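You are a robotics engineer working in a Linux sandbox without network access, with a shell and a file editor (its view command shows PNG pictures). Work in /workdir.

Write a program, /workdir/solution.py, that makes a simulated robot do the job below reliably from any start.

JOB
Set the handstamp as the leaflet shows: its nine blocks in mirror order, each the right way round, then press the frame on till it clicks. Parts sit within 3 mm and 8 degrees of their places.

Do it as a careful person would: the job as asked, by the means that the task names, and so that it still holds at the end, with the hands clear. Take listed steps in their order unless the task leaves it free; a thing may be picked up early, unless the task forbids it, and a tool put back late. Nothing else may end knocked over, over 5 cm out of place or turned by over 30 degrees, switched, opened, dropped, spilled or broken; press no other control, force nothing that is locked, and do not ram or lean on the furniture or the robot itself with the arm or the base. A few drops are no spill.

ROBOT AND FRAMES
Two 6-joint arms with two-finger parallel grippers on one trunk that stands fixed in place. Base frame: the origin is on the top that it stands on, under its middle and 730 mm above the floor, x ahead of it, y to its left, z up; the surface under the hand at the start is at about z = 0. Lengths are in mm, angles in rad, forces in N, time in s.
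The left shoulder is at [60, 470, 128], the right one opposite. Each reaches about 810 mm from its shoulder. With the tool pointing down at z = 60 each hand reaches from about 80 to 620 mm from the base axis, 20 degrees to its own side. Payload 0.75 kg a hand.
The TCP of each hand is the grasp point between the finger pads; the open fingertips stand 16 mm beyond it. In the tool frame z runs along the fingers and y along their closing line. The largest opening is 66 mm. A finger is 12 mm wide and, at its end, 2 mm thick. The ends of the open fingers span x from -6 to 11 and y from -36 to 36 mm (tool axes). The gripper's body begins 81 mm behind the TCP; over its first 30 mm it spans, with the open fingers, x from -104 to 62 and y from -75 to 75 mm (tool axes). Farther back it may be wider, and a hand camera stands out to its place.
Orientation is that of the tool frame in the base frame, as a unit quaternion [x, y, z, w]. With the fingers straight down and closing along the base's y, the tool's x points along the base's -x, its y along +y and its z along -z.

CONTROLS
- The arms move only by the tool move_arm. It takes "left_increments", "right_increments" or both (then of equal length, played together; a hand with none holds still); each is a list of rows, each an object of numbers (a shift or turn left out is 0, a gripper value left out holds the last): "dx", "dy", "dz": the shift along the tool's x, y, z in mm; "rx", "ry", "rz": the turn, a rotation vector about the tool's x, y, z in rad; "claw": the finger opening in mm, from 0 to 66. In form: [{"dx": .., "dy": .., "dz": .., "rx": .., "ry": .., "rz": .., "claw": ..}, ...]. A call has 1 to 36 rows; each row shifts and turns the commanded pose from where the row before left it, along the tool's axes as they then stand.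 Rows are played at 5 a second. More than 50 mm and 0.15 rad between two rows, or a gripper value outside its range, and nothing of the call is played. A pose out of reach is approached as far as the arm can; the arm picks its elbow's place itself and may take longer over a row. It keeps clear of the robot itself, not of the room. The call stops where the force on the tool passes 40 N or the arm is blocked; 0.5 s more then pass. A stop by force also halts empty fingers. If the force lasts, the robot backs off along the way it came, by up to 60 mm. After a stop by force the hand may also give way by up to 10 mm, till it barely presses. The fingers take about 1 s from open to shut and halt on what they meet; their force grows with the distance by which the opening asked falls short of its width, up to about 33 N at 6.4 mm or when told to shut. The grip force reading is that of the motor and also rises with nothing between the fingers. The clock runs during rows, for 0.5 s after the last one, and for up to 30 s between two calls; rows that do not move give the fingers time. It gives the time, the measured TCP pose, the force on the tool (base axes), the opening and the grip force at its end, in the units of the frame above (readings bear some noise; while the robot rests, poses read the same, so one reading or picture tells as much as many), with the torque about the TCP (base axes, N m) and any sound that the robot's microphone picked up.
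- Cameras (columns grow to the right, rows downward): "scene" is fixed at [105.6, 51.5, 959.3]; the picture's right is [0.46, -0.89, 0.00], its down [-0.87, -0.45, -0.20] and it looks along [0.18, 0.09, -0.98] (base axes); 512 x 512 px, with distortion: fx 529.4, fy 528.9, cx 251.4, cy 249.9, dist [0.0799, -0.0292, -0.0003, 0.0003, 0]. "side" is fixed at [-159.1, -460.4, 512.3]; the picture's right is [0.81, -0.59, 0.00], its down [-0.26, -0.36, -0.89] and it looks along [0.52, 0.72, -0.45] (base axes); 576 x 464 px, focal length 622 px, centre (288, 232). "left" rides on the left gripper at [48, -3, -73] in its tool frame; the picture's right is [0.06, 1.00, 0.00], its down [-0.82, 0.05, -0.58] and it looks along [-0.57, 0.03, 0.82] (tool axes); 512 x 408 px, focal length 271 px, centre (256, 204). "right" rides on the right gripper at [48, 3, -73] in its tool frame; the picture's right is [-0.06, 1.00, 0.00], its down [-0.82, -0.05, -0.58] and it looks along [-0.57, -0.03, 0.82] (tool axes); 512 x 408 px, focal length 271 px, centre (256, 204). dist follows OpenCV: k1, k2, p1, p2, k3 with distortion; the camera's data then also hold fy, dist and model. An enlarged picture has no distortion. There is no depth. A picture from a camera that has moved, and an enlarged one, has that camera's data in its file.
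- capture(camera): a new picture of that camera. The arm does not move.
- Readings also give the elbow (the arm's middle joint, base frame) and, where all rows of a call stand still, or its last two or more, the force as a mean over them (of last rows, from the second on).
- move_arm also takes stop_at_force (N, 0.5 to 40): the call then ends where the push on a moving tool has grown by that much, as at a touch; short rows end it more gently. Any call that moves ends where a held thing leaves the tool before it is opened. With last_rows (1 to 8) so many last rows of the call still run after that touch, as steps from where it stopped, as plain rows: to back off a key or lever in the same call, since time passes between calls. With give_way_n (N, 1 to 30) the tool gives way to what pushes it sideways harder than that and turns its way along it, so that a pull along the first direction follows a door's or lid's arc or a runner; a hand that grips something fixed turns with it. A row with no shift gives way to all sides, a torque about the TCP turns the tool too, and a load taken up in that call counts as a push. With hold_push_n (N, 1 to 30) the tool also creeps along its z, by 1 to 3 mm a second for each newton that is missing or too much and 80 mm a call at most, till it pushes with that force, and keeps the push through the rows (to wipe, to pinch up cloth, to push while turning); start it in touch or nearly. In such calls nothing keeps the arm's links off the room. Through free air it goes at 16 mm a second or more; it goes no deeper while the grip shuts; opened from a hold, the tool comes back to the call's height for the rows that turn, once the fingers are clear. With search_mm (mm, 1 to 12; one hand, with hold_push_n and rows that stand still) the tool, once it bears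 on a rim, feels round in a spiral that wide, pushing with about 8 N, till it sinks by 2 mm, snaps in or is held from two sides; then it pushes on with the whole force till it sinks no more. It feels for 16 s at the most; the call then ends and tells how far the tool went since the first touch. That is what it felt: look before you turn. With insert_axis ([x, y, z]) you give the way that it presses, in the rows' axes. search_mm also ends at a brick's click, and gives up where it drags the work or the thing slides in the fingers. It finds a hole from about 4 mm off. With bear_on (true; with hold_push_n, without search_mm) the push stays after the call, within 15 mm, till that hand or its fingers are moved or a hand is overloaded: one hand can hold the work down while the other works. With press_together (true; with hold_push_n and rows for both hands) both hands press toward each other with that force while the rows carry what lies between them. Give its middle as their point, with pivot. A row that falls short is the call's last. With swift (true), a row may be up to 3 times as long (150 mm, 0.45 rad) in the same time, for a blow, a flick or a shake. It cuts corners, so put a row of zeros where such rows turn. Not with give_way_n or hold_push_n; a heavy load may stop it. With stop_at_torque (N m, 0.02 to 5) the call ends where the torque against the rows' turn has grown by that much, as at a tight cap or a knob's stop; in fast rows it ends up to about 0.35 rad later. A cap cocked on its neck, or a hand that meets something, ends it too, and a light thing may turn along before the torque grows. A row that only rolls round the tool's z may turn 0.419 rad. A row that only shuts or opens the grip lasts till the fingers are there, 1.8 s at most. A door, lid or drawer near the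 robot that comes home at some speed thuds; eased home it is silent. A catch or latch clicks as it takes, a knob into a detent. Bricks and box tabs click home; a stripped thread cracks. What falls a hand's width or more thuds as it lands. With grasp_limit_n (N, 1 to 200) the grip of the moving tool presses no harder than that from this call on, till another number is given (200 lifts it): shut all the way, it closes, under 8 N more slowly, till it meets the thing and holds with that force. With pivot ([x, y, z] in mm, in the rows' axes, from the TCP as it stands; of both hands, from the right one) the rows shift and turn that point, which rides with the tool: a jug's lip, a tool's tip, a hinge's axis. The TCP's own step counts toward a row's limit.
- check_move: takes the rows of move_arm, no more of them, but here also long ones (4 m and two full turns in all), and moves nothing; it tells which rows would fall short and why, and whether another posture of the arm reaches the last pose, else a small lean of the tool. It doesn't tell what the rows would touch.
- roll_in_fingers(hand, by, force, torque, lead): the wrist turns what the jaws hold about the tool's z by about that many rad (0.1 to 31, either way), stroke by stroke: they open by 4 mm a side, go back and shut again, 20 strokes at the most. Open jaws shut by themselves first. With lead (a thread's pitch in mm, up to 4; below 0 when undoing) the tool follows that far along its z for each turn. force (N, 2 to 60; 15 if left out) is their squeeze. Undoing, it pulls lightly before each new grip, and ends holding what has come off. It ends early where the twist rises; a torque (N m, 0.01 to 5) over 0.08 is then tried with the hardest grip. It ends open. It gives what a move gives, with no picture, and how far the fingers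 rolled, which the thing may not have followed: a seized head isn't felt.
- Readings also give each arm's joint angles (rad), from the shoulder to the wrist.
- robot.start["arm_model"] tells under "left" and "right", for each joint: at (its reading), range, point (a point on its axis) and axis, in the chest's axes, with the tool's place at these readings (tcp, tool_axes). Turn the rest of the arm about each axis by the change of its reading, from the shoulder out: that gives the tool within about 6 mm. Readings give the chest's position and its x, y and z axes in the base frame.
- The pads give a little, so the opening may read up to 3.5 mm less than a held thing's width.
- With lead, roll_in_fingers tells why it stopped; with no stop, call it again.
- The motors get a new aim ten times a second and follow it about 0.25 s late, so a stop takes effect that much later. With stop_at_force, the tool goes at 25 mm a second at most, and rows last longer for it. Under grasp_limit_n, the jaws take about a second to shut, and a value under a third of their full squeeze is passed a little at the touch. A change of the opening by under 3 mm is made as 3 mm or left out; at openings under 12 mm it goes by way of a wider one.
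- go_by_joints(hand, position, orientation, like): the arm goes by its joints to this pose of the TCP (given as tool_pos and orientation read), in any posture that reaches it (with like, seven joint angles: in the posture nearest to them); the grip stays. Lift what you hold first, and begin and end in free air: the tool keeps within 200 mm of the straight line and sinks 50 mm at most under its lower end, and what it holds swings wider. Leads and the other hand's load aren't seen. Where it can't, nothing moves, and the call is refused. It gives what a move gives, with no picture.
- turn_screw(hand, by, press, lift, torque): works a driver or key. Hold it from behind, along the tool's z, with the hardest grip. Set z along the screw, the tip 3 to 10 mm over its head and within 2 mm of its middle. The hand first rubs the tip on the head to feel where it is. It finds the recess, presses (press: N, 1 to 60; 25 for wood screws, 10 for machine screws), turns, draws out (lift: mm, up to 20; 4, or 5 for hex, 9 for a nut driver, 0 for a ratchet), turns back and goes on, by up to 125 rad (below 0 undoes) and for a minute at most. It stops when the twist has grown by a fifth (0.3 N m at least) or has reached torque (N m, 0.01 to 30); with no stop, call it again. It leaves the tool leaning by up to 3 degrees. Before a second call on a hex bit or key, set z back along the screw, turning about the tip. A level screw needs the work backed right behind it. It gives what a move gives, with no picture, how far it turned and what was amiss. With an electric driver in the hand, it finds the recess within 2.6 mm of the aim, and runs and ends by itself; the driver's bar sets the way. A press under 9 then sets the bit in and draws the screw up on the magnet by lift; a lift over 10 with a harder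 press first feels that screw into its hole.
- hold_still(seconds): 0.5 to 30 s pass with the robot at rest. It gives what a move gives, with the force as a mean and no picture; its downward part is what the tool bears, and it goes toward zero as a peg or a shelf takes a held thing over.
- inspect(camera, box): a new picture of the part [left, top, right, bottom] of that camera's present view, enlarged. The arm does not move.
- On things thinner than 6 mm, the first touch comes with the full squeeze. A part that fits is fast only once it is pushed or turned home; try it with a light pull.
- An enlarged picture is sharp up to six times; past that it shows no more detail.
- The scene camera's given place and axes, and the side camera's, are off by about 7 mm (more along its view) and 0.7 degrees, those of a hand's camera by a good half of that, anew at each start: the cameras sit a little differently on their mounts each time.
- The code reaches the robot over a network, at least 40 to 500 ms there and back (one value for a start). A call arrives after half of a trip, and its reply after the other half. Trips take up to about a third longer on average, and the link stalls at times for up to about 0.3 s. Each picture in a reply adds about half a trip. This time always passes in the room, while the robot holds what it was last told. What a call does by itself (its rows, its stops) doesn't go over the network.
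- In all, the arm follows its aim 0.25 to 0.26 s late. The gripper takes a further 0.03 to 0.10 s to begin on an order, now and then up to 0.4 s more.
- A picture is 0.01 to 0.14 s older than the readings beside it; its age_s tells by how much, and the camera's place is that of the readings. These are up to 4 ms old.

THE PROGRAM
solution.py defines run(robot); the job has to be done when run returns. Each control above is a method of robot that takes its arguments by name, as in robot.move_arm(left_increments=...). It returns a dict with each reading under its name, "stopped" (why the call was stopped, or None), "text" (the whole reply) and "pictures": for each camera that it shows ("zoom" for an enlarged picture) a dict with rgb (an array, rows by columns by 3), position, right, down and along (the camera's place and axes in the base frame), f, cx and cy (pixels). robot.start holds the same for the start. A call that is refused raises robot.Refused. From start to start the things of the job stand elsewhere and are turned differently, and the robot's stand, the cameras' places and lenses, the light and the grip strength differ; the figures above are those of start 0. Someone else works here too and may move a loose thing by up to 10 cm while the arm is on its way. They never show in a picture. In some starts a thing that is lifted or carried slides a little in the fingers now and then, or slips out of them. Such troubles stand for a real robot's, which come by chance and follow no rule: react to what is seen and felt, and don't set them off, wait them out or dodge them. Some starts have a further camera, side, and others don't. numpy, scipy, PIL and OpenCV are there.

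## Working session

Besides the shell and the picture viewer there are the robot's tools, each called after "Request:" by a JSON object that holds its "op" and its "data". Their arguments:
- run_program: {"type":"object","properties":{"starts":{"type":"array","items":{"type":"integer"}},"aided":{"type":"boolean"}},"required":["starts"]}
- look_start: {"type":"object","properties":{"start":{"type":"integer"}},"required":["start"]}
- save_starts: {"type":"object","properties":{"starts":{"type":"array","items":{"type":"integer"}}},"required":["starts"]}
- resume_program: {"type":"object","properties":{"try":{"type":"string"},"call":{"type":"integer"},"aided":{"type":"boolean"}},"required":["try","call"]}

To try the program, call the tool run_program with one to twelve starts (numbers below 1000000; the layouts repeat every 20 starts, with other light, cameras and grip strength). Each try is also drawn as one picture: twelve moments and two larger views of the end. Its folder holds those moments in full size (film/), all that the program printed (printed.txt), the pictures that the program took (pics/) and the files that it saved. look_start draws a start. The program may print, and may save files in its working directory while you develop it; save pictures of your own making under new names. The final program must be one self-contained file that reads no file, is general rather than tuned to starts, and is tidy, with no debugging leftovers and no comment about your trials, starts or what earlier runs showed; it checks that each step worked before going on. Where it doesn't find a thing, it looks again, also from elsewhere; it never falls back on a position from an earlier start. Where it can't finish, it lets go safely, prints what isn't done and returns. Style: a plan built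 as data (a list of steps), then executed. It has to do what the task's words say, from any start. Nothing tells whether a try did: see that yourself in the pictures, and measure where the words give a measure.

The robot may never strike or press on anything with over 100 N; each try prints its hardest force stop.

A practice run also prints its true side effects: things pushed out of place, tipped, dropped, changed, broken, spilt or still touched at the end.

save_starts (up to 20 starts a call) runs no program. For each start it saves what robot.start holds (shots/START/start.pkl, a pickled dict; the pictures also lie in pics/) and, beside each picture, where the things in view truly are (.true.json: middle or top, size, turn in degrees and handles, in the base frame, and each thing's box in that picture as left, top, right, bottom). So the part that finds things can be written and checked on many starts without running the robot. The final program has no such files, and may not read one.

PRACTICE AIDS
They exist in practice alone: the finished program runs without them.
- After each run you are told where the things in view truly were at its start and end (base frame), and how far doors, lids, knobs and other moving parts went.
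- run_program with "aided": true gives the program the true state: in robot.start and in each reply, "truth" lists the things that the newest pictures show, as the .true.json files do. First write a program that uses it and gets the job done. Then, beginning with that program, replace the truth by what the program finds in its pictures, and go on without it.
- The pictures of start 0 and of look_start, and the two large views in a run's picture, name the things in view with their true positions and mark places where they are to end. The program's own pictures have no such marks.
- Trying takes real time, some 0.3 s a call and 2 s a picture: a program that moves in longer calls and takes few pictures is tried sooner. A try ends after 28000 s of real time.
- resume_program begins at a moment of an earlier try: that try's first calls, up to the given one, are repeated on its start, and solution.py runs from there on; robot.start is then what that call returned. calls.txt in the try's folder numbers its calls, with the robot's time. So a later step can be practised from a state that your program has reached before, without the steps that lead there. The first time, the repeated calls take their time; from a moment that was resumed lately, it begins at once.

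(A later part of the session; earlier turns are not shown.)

View /workdir/v/moved.png

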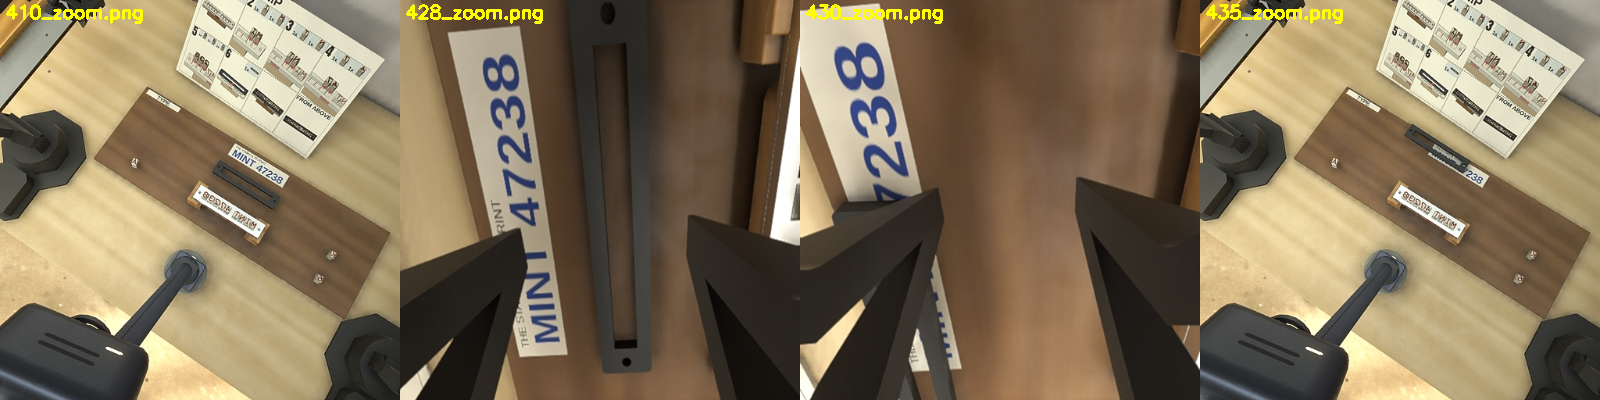

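Request:
{"op": "run_program", "data": {"starts": [513204,627719,733922,148854,259364,871179,964313,385646,490097,706628,812335,95541], "aided": false}}

```text
start 513204: the program ran to its end; ended at 896 s after 552 calls; force stops 0; side effects: none; picture: runs/040_start513204/film.png
truly, at the start (base frame, mm): letter m block middle [319.0, 187.0, 23.0], turned -174.0 degrees; letter i block middle [224.0, -130.0, 23.0], turned 134.0 degrees; letter n block middle [149.0, -149.0, 23.0], turned -159.0 degrees; letter t block middle [176.0, 189.0, 23.0], turned -123.0 degrees; figure four block middle [260.0, -202.0, 23.0], turned 62.0 degrees; figure seven block middle [150.0, 116.0, 23.0], turned -69.0 degrees; figure two block middle [267.0, 221.0, 23.0], turned 89.0 degrees; figure three block middle [210.0, 109.0, 23.0], turned -26.0 degrees; figure eight block middle [155.0, -215.0, 23.0], turned -87.0 degrees; retaining frame middle [302.0, 24.0, 15.0], turned -68.0 degrees; handstamp leaflet middle [514.0, -96.0, 133.0], turned -93.0 degrees; letter k block middle [220.0, -270.0, 23.0], turned -96.0 degrees; type board middle [230.0, -10.0, 27.0], turned -90.0 degrees; type holder middle [170.0, -10.0, 40.0], turned -90.0 degrees; figure six block middle [155.0, -270.0, 23.0], turned -83.0 degrees; letter a block middle [155.0, 250.0, 23.0], turned -76.0 degrees
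truly, at the end (base frame, mm): letter m block middle [170.0, -76.0, 64.0], turned -90.0 degrees; letter i block middle [170.0, -60.0, 64.0], turned 90.0 degrees; letter n block middle [170.0, -45.0, 64.0], turned 90.0 degrees; letter t block middle [170.0, -30.0, 64.0], turned -90.0 degrees; figure four block middle [170.0, -7.0, 64.0], turned -90.0 degrees; figure seven block middle [170.0, 8.0, 64.0], turned -90.0 degrees; figure two block middle [170.0, 23.0, 64.0], turned -90.0 degrees; figure three block middle [170.0, 38.0, 64.0], turned -90.0 degrees; figure eight block middle [170.0, 53.0, 64.0], turned -89.0 degrees; retaining frame middle [170.0, -11.0, 66.0], turned -90.0 degrees; letter k block middle [220.0, -270.0, 23.0], turned -96.0 degrees; figure six block middle [155.0, -270.0, 23.0], turned -83.0 degrees; letter a block middle [155.0, 250.0, 23.0], turned -76.0 degrees
The stamp is set and its frame has clicked on.

start 627719: the program ran to its end; ended at 804 s after 476 calls; force stops 0; side effects: none; picture: runs/040_start627719/film.png
truly, at the start (base frame, mm): letter m block middle [281.0, 163.0, 23.0], turned -162.0 degrees; letter i block middle [207.0, -132.0, 23.0], turned 106.0 degrees; letter n block middle [155.0, -160.0, 23.0], turned -102.0 degrees; letter t block middle [155.0, 195.0, 23.0], turned -99.0 degrees; figure four block middle [222.0, -191.0, 23.0], turned 20.0 degrees; figure seven block middle [155.0, 140.0, 23.0], turned -84.0 degrees; figure two block middle [240.0, 311.0, 23.0], turned -66.0 degrees; figure three block middle [220.0, 140.0, 23.0], turned -8.0 degrees; figure eight block middle [169.0, -212.0, 23.0], turned -113.0 degrees; retaining frame middle [260.0, -10.0, 15.0],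 turned -90.0 degrees; handstamp leaflet middle [516.0, 99.0, 133.0], turned -94.0 degrees; letter k block middle [220.0, -270.0, 23.0], turned -96.0 degrees; type holder middle [170.0, -10.0, 40.0], turned -90.0 degrees; type board middle [230.0, -10.0, 27.0], turned -90.0 degrees; figure six block middle [155.0, -270.0, 23.0], turned -83.0 degrees; letter a block middle [155.0, 250.0, 23.0], turned -76.0 degrees
truly, at the end (base frame, mm): letter m block middle [169.0, -74.0, 64.0], turned -90.0 degrees; letter i block middle [169.0, -58.0, 64.0], turned 90.0 degrees; letter n block middle [169.0, -43.0, 64.0], turned 90.0 degrees; letter t block middle [169.0, -28.0, 64.0], turned -90.0 degrees; figure four block middle [170.0, -6.0, 64.0], turned -90.0 degrees; figure seven block middle [169.0, 10.0, 64.0], turned -90.0 degrees; figure two block middle [169.0, 25.0, 64.0], turned -90.0 degrees; figure three block middle [170.0, 40.0, 64.0], turned -90.0 degrees; figure eight block middle [170.0, 55.0, 64.0], turned 90.0 degrees; retaining frame middle [170.0, -9.0, 66.0], turned -90.0 degrees; letter k block middle [220.0, -270.0, 23.0], turned -96.0 degrees; figure six block middle [155.0, -270.0, 23.0], turned -83.0 degrees; letter a block middle [155.0, 250.0, 23.0], turned -76.0 degrees; tasting tray middle [245.0, 835.0, 14.0], turned -90.0 degrees; handstamp leaflet middle [516.0, 99.0, 133.0], turned -94.0 degrees
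The stamp is set and its frame has clicked on.

start 733922: the program ran to its end; ended at 763 s after 542 calls; force stops 0; side effects: none; picture: runs/040_start733922/film.png
truly, at the start (base frame, mm): letter m block middle [282.0, 252.0, 23.0], turned -74.0 degrees; letter i block middle [257.0, -76.0, 23.0], turned -5.0 degrees; letter n block middle [210.0, -134.0, 23.0], turned 164.0 degrees; letter t block middle [205.0, 245.0, 23.0], turned -99.0 degrees; figure four block middle [270.0, -165.0, 23.0], turned -79.0 degrees; figure seven block middle [200.0, 170.0, 23.0], turned 91.0 degrees; figure two block middle [270.0, 300.0, 23.0], turned -80.0 degrees; figure three block middle [270.0, 190.0, 23.0], turned -8.0 degrees; figure eight block middle [205.0, -165.0, 23.0], turned -87.0 degrees; retaining frame middle [328.0, -31.0, 15.0], turned 90.0 degrees; type holder middle [220.0, 40.0, 40.0], turned -90.0 degrees; type board middle [280.0, 40.0, 27.0], turned -90.0 degrees; letter a block middle [205.0, 300.0, 23.0], turned -76.0 degrees; letter k block middle [270.0, -220.0, 23.0], turned -96.0 degrees; figure six block middle [205.0, -220.0, 23.0], turned -83.0 degrees; handstamp leaflet middle [556.0, -36.0, 133.0], turned -84.0 degrees
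truly, at the end (base frame, mm): letter m block middle [220.0, -24.0, 64.0], turned -89.0 degrees; letter i block middle [220.0, -9.0, 64.0], turned 90.0 degrees; letter n block middle [221.0, 7.0, 64.0], turned 90.0 degrees; letter t block middle [220.0, 21.0, 64.0], turned -90.0 degrees; figure four block middle [220.0, 44.0, 64.0], turned -89.0 degrees; figure seven block middle [220.0, 59.0, 64.0], turned -90.0 degrees; figure two block middle [220.0, 74.0, 64.0], turned -90.0 degrees; figure three block middle [220.0, 90.0, 64.0], turned -90.0 degrees; figure eight block middle [220.0, 105.0, 64.0], turned -90.0 degrees; retaining frame middle [220.0, 40.0, 66.0], turned 90.0 degrees; letter a block middle [205.0, 300.0, 23.0], turned -76.0 degrees; letter k block middle [270.0, -220.0, 23.0], turned -96.0 degrees; figure six block middle [205.0, -220.0, 23.0], turned -83.0 degrees
The stamp is set and its frame has clicked on.

start 148854: the program ran to its end; ended at 789 s after 508 calls; force stops 0; side effects: none; picture: runs/040_start148854/film.png
truly, at the start (base frame, mm): letter m block middle [330.0, 203.0, 23.0], turned -12.0 degrees; letter i block middle [264.0, -104.0, 23.0], turned -178.0 degrees; letter n block middle [228.0, -178.0, 23.0], turned -21.0 degrees; letter t block middle [205.0, 195.0, 23.0], turned -99.0 degrees; figure four block middle [311.0, -200.0, 23.0], turned -56.0 degrees; figure seven block middle [205.0, 140.0, 23.0], turned -84.0 degrees; figure two block middle [257.0, 269.0, 23.0], turned 137.0 degrees; figure three block middle [270.0, 140.0, 23.0], turned -8.0 degrees; figure eight block middle [205.0, -215.0, 23.0], turned -87.0 degrees; retaining frame middle [379.0, 63.0, 15.0], turned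 74.0 degrees; type holder middle [220.0, -10.0, 40.0], turned -90.0 degrees; letter k block middle [270.0, -270.0, 23.0], turned -96.0 degrees; type board middle [280.0, -10.0, 27.0], turned -90.0 degrees; figure six block middle [205.0, -270.0, 23.0], turned -83.0 degrees; handstamp leaflet middle [572.0, -35.0, 133.0], turned -90.0 degrees; letter a block middle [205.0, 250.0, 23.0], turned -76.0 degrees
truly, at the end (base frame, mm): letter m block middle [220.0, -76.0, 64.0], turned -90.0 degrees; letter i block middle [220.0, -60.0, 64.0], turned 90.0 degrees; letter n block middle [221.0, -45.0, 64.0], turned -90.0 degrees; letter t block middle [221.0, -30.0, 64.0], turned -90.0 degrees; figure four block middle [220.0, -7.0, 64.0], turned -90.0 degrees; figure seven block middle [221.0, 8.0, 64.0], turned -90.0 degrees; figure two block middle [220.0, 23.0, 64.0], turned -90.0 degrees; figure three block middle [220.0, 39.0, 64.0], turned -90.0 degrees; figure eight block middle [220.0, 53.0, 64.0], turned -90.0 degrees; retaining frame middle [220.0, -11.0, 66.0], turned 90.0 degrees; letter k block middle [270.0, -270.0, 23.0], turned -96.0 degrees; figure six block middle [205.0, -270.0, 23.0], turned -83.0 degrees; letter a block middle [205.0, 250.0, 23.0], turned -76.0 degrees
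The stamp is set and its frame has clicked on.

start 259364: the program ran to its end; ended at 853 s after 567 calls; force stops 0; side effects: none; picture: runs/040_start259364/film.png
truly, at the start (base frame, mm): letter m block middle [319.0, 187.0, 23.0], turned -174.0 degrees; letter i block middle [224.0, -130.0, 23.0], turned 134.0 degrees; letter n block middle [149.0, -149.0, 23.0], turned -159.0 degrees; letter t block middle [176.0, 189.0, 23.0], turned -123.0 degrees; figure four block middle [260.0, -202.0, 23.0], turned 62.0 degrees; figure seven block middle [150.0, 116.0, 23.0], turned -69.0 degrees; figure two block middle [267.0, 221.0, 23.0], turned 89.0 degrees; figure three block middle [210.0, 109.0, 23.0], turned -26.0 degrees; figure eight block middle [155.0, -215.0, 23.0], turned -87.0 degrees; retaining frame middle [302.0, 24.0, 15.0], turned -68.0 degrees; letter k block middle [220.0, -270.0, 23.0], turned -96.0 degrees; handstamp leaflet middle [514.0, -96.0, 133.0], turned -93.0 degrees; type holder middle [170.0, -10.0, 40.0], turned -90.0 degrees; figure six block middle [155.0, -270.0, 23.0], turned -83.0 degrees; type board middle [230.0, -10.0, 27.0], turned -90.0 degrees; letter a block middle [155.0, 250.0, 23.0], turned -76.0 degrees
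truly, at the end (base frame, mm): letter m block middle [170.0, -75.0, 64.0], turned -90.0 degrees; letter i block middle [170.0, -60.0, 64.0], turned 90.0 degrees; letter n block middle [170.0, -45.0, 64.0], turned 90.0 degrees; letter t block middle [170.0, -30.0, 64.0], turned -90.0 degrees; figure four block middle [170.0, -8.0, 64.0], turned -90.0 degrees; figure seven block middle [170.0, 8.0, 64.0], turned -90.0 degrees; figure two block middle [170.0, 23.0, 64.0], turned -90.0 degrees; figure three block middle [170.0, 38.0, 64.0], turned -90.0 degrees; figure eight block middle [170.0, 53.0, 64.0], turned -90.0 degrees; retaining frame middle [170.0, -11.0, 66.0], turned -90.0 degrees; letter k block middle [220.0, -270.0, 23.0], turned -96.0 degrees; figure six block middle [155.0, -270.0, 23.0], turned -83.0 degrees; letter a block middle [155.0, 250.0, 23.0], turned -76.0 degrees; tasting tray middle [245.0, 835.0, 14.0], turned -90.0 degrees
The stamp is set and its frame has clicked on.

start 871179: the program ran to its end; ended at 759 s after 490 calls; force stops 0; side effects: none; picture: runs/040_start871179/film.png
truly, at the start (base frame, mm): letter m block middle [281.0, 163.0, 23.0], turned -162.0 degrees; letter i block middle [207.0, -132.0, 23.0], turned 106.0 degrees; letter n block middle [155.0, -160.0, 23.0], turned -102.0 degrees; letter t block middle [155.0, 195.0, 23.0], turned -99.0 degrees; figure four block middle [222.0, -191.0, 23.0], turned 20.0 degrees; figure seven block middle [155.0, 140.0, 23.0], turned -84.0 degrees; figure two block middle [240.0, 311.0, 23.0], turned -66.0 degrees; figure three block middle [220.0, 140.0, 23.0], turned -8.0 degrees; figure eight block middle [169.0, -212.0, 23.0], turned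 -113.0 degrees; retaining frame middle [260.0, -10.0, 15.0], turned -90.0 degrees; letter k block middle [220.0, -270.0, 23.0], turned -96.0 degrees; figure six block middle [155.0, -270.0, 23.0], turned -83.0 degrees; type holder middle [170.0, -10.0, 40.0], turned -90.0 degrees; type board middle [230.0, -10.0, 27.0], turned -90.0 degrees; handstamp leaflet middle [516.0, 99.0, 133.0], turned -94.0 degrees; letter a block middle [155.0, 250.0, 23.0], turned -76.0 degrees
truly, at the end (base frame, mm): letter m block middle [170.0, -73.0, 64.0], turned -90.0 degrees; letter i block middle [170.0, -58.0, 64.0], turned 90.0 degrees; letter n block middle [170.0, -43.0, 64.0], turned 90.0 degrees; letter t block middle [170.0, -28.0, 64.0], turned -90.0 degrees; figure four block middle [170.0, -5.0, 64.0], turned -90.0 degrees; figure seven block middle [170.0, 10.0, 64.0], turned -90.0 degrees; figure two block middle [170.0, 25.0, 64.0], turned -90.0 degrees; figure three block middle [170.0, 41.0, 64.0], turned -90.0 degrees; figure eight block middle [170.0, 55.0, 64.0], turned 90.0 degrees; retaining frame middle [170.0, -9.0, 66.0], turned -90.0 degrees; letter k block middle [220.0, -270.0, 23.0], turned -96.0 degrees; figure six block middle [155.0, -270.0, 23.0], turned -83.0 degrees; letter a block middle [155.0, 250.0, 23.0], turned -76.0 degrees; tasting tray middle [245.0, 835.0, 14.0], turned -90.0 degrees; handstamp leaflet middle [516.0, 99.0, 133.0], turned -94.0 degrees
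The stamp is set and its frame has clicked on.

start 964313: the program ran to its end; ended at 1051 s after 696 calls; force stops 0; side effects: none; picture: runs/040_start964313/film.png
truly, at the start (base frame, mm): letter m block middle [428.0, 63.0, 23.0], turned 107.0 degrees; letter i block middle [364.0, -293.0, 23.0], turned -95.0 degrees; letter n block middle [277.0, -279.0, 23.0], turned -140.0 degrees; letter t block middle [287.0, 118.0, 23.0], turned -129.0 degrees; figure four block middle [320.0, -315.0, 23.0], turned -79.0 degrees; figure seven block middle [283.0, 17.0, 23.0], turned 31.0 degrees; figure two block middle [320.0, 150.0, 23.0], turned -80.0 degrees; figure three block middle [318.0, -53.0, 23.0], turned 84.0 degrees; figure eight block middle [255.0, -315.0, 23.0], turned -87.0 degrees; retaining frame middle [411.0, -79.0, 15.0], turned 97.0 degrees; letter k block middle [320.0, -370.0, 23.0], turned -96.0 degrees; figure six block middle [255.0, -370.0, 23.0], turned -83.0 degrees; type holder middle [270.0, -110.0, 40.0], turned -90.0 degrees; type board middle [330.0, -110.0, 27.0], turned -90.0 degrees; tasting tray middle [345.0, 735.0, 14.0], turned -90.0 degrees; handstamp leaflet middle [626.0, -159.0, 133.0], turned -91.0 degrees
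truly, at the end (base frame, mm): letter m block middle [270.0, -174.0, 64.0], turned -90.0 degrees; letter i block middle [270.0, -158.0, 64.0], turned 90.0 degrees; letter n block middle [270.0, -143.0, 64.0], turned 90.0 degrees; letter t block middle [270.0, -128.0, 64.0], turned -90.0 degrees; figure four block middle [270.0, -105.0, 64.0], turned -90.0 degrees; figure seven block middle [270.0, -90.0, 64.0], turned -90.0 degrees; figure two block middle [270.0, -74.0, 64.0], turned -90.0 degrees; figure three block middle [270.0, -59.0, 64.0], turned -90.0 degrees; figure eight block middle [270.0, -45.0, 64.0], turned -90.0 degrees; retaining frame middle [270.0, -109.0, 66.0], turned 90.0 degrees; letter k block middle [320.0, -370.0, 23.0], turned -96.0 degrees; figure six block middle [255.0, -370.0, 23.0], turned -83.0 degrees; tasting tray middle [345.0, 735.0, 14.0], turned -90.0 degrees; letter a block middle [255.0, 150.0, 23.0], turned -76.0 degrees; type holder middle [270.0, -109.0, 40.0], turned -90.0 degrees; type board middle [330.0, -110.0, 27.0], turned -90.0 degrees
The stamp is set and its frame has clicked on.

start 385646: the program ran to its end; ended at 780 s after 474 calls; force stops 0; side effects: none; picture: runs/040_start385646/film.png
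truly, at the start (base frame, mm): letter m block middle [337.0, 156.0, 23.0], turned -9.0 degrees; letter i block middle [312.0, -143.0, 23.0], turned -13.0 degrees; letter n block middle [284.0, -182.0, 23.0], turned -140.0 degrees; letter t block middle [255.0, 145.0, 23.0], turned -99.0 degrees; figure four block middle [320.0, -265.0, 23.0], turned -79.0 degrees; figure seven block middle [275.0, 75.0, 23.0], turned 22.0 degrees; figure two block middle [322.0, 232.0, 23.0], turned -76.0 degrees; figure three block middle [320.0, 90.0, 23.0], turned -8.0 degrees; figure eight block middle [268.0, -269.0, 23.0], turned -120.0 degrees; retaining frame middle [407.0, -120.0, 15.0], turned 65.0 degrees; type holder middle [270.0, -60.0, 40.0], turned -90.0 degrees; type board middle [330.0, -60.0, 27.0], turned -90.0 degrees; letter a block middle [255.0, 200.0, 23.0], turned -76.0 degrees; letter k block middle [320.0, -320.0, 23.0], turned -96.0 degrees; handstamp leaflet middle [591.0, -19.0, 133.0], turned -93.0 degrees; figure six block middle [255.0, -320.0, 23.0], turned -83.0 degrees
truly, at the end (base frame, mm): letter m block middle [271.0, -123.0, 64.0], turned -90.0 degrees; letter i block middle [271.0, -108.0, 64.0], turned 90.0 degrees; letter n block middle [271.0, -93.0, 64.0], turned 90.0 degrees; letter t block middle [271.0, -78.0, 64.0], turned -90.0 degrees; figure four block middle [271.0, -56.0, 64.0], turned -90.0 degrees; figure seven block middle [271.0, -40.0, 64.0], turned -90.0 degrees; figure two block middle [271.0, -25.0, 64.0], turned -90.0 degrees; figure three block middle [271.0, -10.0, 64.0], turned -90.0 degrees; figure eight block middle [271.0, 5.0, 64.0], turned 90.0 degrees; retaining frame middle [271.0, -59.0, 66.0],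 turned 90.0 degrees; letter k block middle [320.0, -320.0, 23.0], turned -96.0 degrees; figure six block middle [255.0, -320.0, 23.0], turned -83.0 degrees; letter a block middle [255.0, 200.0, 23.0], turned -76.0 degrees
The stamp is set and its frame has clicked on.

start 490097: the program ran to its end; ended at 788 s after 496 calls; force stops 0; side effects: none; picture: runs/040_start490097/film.png
truly, at the start (base frame, mm): letter m block middle [380.0, 139.0, 23.0], turned -75.0 degrees; letter i block middle [357.0, -176.0, 23.0], turned -141.0 degrees; letter n block middle [255.0, -210.0, 23.0], turned -102.0 degrees; letter t block middle [255.0, 145.0, 23.0], turned -99.0 degrees; figure four block middle [368.0, -276.0, 23.0], turned 145.0 degrees; figure seven block middle [254.0, 107.0, 23.0], turned 85.0 degrees; figure two block middle [294.0, 264.0, 23.0], turned 77.0 degrees; figure three block middle [342.0, 64.0, 23.0], turned 84.0 degrees; figure eight block middle [255.0, -265.0, 23.0], turned -87.0 degrees; retaining frame middle [416.0, 2.0, 15.0], turned 89.0 degrees; type holder middle [270.0, -60.0, 40.0], turned -90.0 degrees; letter k block middle [320.0, -320.0, 23.0], turned -96.0 degrees; figure six block middle [255.0, -320.0, 23.0], turned -83.0 degrees; type board middle [330.0, -60.0, 27.0], turned -90.0 degrees; letter a block middle [255.0, 200.0, 23.0], turned -76.0 degrees; handstamp leaflet middle [579.0, -59.0, 133.0], turned -90.0 degrees
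truly, at the end (base frame, mm): letter m block middle [271.0, -126.0, 64.0], turned -90.0 degrees; letter i block middle [271.0, -110.0, 64.0], turned 91.0 degrees; letter n block middle [271.0, -95.0, 64.0], turned 91.0 degrees; letter t block middle [271.0, -80.0, 64.0], turned -90.0 degrees; figure four block middle [270.0, -57.0, 64.0], turned -90.0 degrees; figure seven block middle [270.0, -42.0, 64.0], turned -89.0 degrees; figure two block middle [270.0, -27.0, 64.0], turned -89.0 degrees; figure three block middle [270.0, -12.0, 64.0], turned -90.0 degrees; figure eight block middle [270.0, 4.0, 64.0], turned -90.0 degrees; retaining frame middle [270.0, -61.0, 66.0], turned 90.0 degrees; letter k block middle [320.0, -320.0, 23.0], turned -96.0 degrees; figure six block middle [255.0, -320.0, 23.0], turned -83.0 degrees; letter a block middle [255.0, 200.0, 23.0], turned -76.0 degrees; tasting tray middle [345.0, 785.0, 14.0], turned -90.0 degrees
The stamp is set and its frame has clicked on.

start 706628: the program ran to its end; ended at 901 s after 525 calls; force stops 0; side effects: none; picture: runs/040_start706628/film.png
truly, at the start (base frame, mm): letter m block middle [401.0, 149.0, 23.0], turned 158.0 degrees; letter i block middle [345.0, -176.0, 23.0], turned 18.0 degrees; letter n block middle [255.0, -210.0, 23.0], turned -102.0 degrees; letter t block middle [287.0, 170.0, 23.0], turned 173.0 degrees; figure four block middle [334.0, -254.0, 23.0], turned 136.0 degrees; figure seven block middle [289.0, 57.0, 23.0], turned -149.0 degrees; figure two block middle [311.0, 247.0, 23.0], turned -103.0 degrees; figure three block middle [320.0, 90.0, 23.0], turned -8.0 degrees; figure eight block middle [255.0, -265.0, 23.0],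 turned -87.0 degrees; retaining frame middle [388.0, -74.0, 15.0], turned -30.0 degrees; type holder middle [270.0, -60.0, 40.0], turned -90.0 degrees; letter k block middle [320.0, -320.0, 23.0], turned -96.0 degrees; type board middle [330.0, -60.0, 27.0], turned -90.0 degrees; figure six block middle [255.0, -320.0, 23.0], turned -83.0 degrees; letter a block middle [255.0, 200.0, 23.0], turned -76.0 degrees; handstamp leaflet middle [621.0, -144.0, 133.0], turned -93.0 degrees
truly, at the end (base frame, mm): letter m block middle [270.0, -123.0, 64.0], turned -90.0 degrees; letter i block middle [270.0, -108.0, 64.0], turned -90.0 degrees; letter n block middle [270.0, -93.0, 64.0], turned 90.0 degrees; letter t block middle [270.0, -78.0, 64.0], turned -90.0 degrees; figure four block middle [270.0, -55.0, 64.0], turned -90.0 degrees; figure seven block middle [270.0, -40.0, 64.0], turned -90.0 degrees; figure two block middle [270.0, -25.0, 64.0], turned -90.0 degrees; figure three block middle [270.0, -10.0, 64.0], turned -90.0 degrees; figure eight block middle [270.0, 6.0, 64.0], turned -90.0 degrees; retaining frame middle [270.0, -59.0, 66.0], turned -90.0 degrees; letter k block middle [320.0, -320.0, 23.0], turned -96.0 degrees; figure six block middle [255.0, -320.0, 23.0], turned -83.0 degrees; letter a block middle [255.0, 200.0, 23.0], turned -76.0 degrees; tasting tray middle [345.0, 785.0, 14.0], turned -90.0 degrees
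The stamp is set and its frame has clicked on.

start 812335: the program ran to its end; ended at 939 s after 589 calls; force stops 0; side effects: none; picture: runs/040_start812335/film.png
truly, at the start (base frame, mm): letter m block middle [365.0, 172.0, 23.0], turned 165.0 degrees; letter i block middle [268.0, -69.0, 23.0], turned -96.0 degrees; letter n block middle [201.0, -152.0, 23.0], turned -168.0 degrees; letter t block middle [227.0, 198.0, 23.0], turned 126.0 degrees; figure four block middle [340.0, -167.0, 23.0], turned 150.0 degrees; figure seven block middle [205.0, 140.0, 23.0], turned -84.0 degrees; figure two block middle [315.0, 245.0, 23.0], turned -74.0 degrees; figure three block middle [330.0, 66.0, 23.0], turned -56.0 degrees; figure eight block middle [202.0, -242.0, 23.0], turned -91.0 degrees; retaining frame middle [365.0, -44.0, 15.0], turned 59.0 degrees; type holder middle [220.0, -10.0, 40.0], turned -90.0 degrees; letter k block middle [270.0, -270.0, 23.0], turned -96.0 degrees; handstamp leaflet middle [542.0, -147.0, 133.0], turned -90.0 degrees; type board middle [280.0, -10.0, 27.0], turned -90.0 degrees; figure six block middle [205.0, -270.0, 23.0], turned -83.0 degrees; letter a block middle [205.0, 250.0, 23.0], turned -76.0 degrees
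truly, at the end (base frame, mm): letter m block middle [220.0, -73.0, 64.0], turned -90.0 degrees; letter i block middle [220.0, -58.0, 64.0], turned 90.0 degrees; letter n block middle [220.0, -43.0, 64.0], turned 90.0 degrees; letter t block middle [220.0, -28.0, 64.0], turned -90.0 degrees; figure four block middle [221.0, -5.0, 64.0], turned -90.0 degrees; figure seven block middle [221.0, 10.0, 64.0], turned -90.0 degrees; figure two block middle [220.0, 25.0, 64.0], turned -90.0 degrees; figure three block middle [221.0, 40.0, 64.0], turned -90.0 degrees; figure eight block middle [221.0, 55.0, 64.0], turned -90.0 degrees; retaining frame middle [220.0, -9.0, 66.0], turned 90.0 degrees; letter k block middle [270.0, -270.0, 23.0], turned -96.0 degrees; figure six block middle [205.0, -270.0, 23.0], turned -83.0 degrees; letter a block middle [205.0, 250.0, 23.0], turned -76.0 degrees; handstamp leaflet middle [542.0, -147.0, 133.0], turned -90.0 degrees; tasting tray middle [295.0, 835.0, 14.0], turned -90.0 degrees
The stamp is set and its frame has clicked on.

start 95541: the program ran to its end; ended at 1011 s after 639 calls; force stops 0; side effects: none; picture: runs/040_start95541/film.png
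truly, at the start (base frame, mm): letter m block middle [407.0, 123.0, 23.0], turned -130.0 degrees; letter i block middle [336.0, -175.0, 23.0], turned -161.0 degrees; letter n block middle [271.0, -187.0, 23.0], turned -31.0 degrees; letter t block middle [255.0, 145.0, 23.0], turned -99.0 degrees; figure four block middle [322.0, -229.0, 23.0], turned -10.0 degrees; figure seven block middle [279.0, 60.0, 23.0], turned 12.0 degrees; figure two block middle [320.0, 200.0, 23.0], turned -80.0 degrees; figure three block middle [342.0, 52.0, 23.0], turned 175.0 degrees; figure eight block middle [248.0, -245.0, 23.0], turned 171.0 degrees; retaining frame middle [397.0, -133.0, 15.0], turned 94.0 degrees; letter k block middle [320.0, -320.0, 23.0], turned -96.0 degrees; type holder middle [270.0, -60.0, 40.0], turned -90.0 degrees; figure six block middle [255.0, -320.0, 23.0], turned -83.0 degrees; type board middle [330.0, -60.0, 27.0], turned -90.0 degrees; letter a block middle [255.0, 200.0, 23.0], turned -76.0 degrees; handstamp leaflet middle [589.0, -163.0, 133.0], turned -90.0 degrees
truly, at the end (base frame, mm): letter m block middle [270.0, -123.0, 64.0], turned -90.0 degrees; letter i block middle [271.0, -108.0, 64.0], turned 90.0 degrees; letter n block middle [271.0, -93.0, 64.0], turned -90.0 degrees; letter t block middle [270.0, -78.0, 64.0], turned -90.0 degrees; figure four block middle [271.0, -55.0, 64.0], turned -90.0 degrees; figure seven block middle [271.0, -40.0, 64.0], turned -90.0 degrees; figure two block middle [270.0, -25.0, 64.0], turned -90.0 degrees; figure three block middle [270.0, -10.0, 64.0], turned -90.0 degrees; figure eight block middle [270.0, 6.0, 64.0], turned 90.0 degrees; retaining frame middle [271.0, -59.0, 66.0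], turned 90.0 degrees; letter k block middle [320.0, -320.0, 23.0], turned -96.0 degrees; figure six block middle [255.0, -320.0, 23.0], turned -83.0 degrees; letter a block middle [255.0, 200.0, 23.0], turned -76.0 degrees; tasting tray middle [345.0, 785.0, 14.0], turned -90.0 degrees; handstamp leaflet middle [589.0, -163.0, 133.0], turned -90.0 degrees
set block 7: the part sits badly in the fingers
The stamp is set and its frame has clicked on.
```

```bash
cd /workdir && md5sum solution.py final_b.py runs/038_start31000/solution.py runs/040_start95541/solution.py; grep -L "has clicked on" runs/0{38,39,40}_*/printed.txt; grep -v "has clicked on" runs/0{38,39,40}_*/printed.txt; ls -d runs/0{38,39,40}_* | wc -l
```

```text
d86f680a8b3b96e7bb1e43ace5c6b0f7  solution.py
d86f680a8b3b96e7bb1e43ace5c6b0f7  final_b.py
d86f680a8b3b96e7bb1e43ace5c6b0f7  runs/038_start31000/solution.py
d86f680a8b3b96e7bb1e43ace5c6b0f7  runs/040_start95541/solution.py
runs/038_start31202/printed.txt:lay the frame on: the part does not go into its place
runs/038_start31303/printed.txt:lay the frame on: the part sits badly in the fingers
runs/038_start31404/printed.txt:set block 3: the part sits badly in the fingers
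runs/039_start42616/printed.txt:lay the frame on: stopped in row 9 (right hand): the held thing left the tool; the commanded pose is now the measured one
runs/039_start42919/printed.txt:lay the frame on: the frame is not where it was
runs/040_start95541/printed.txt:set block 7: the part sits badly in the fingers
32
```

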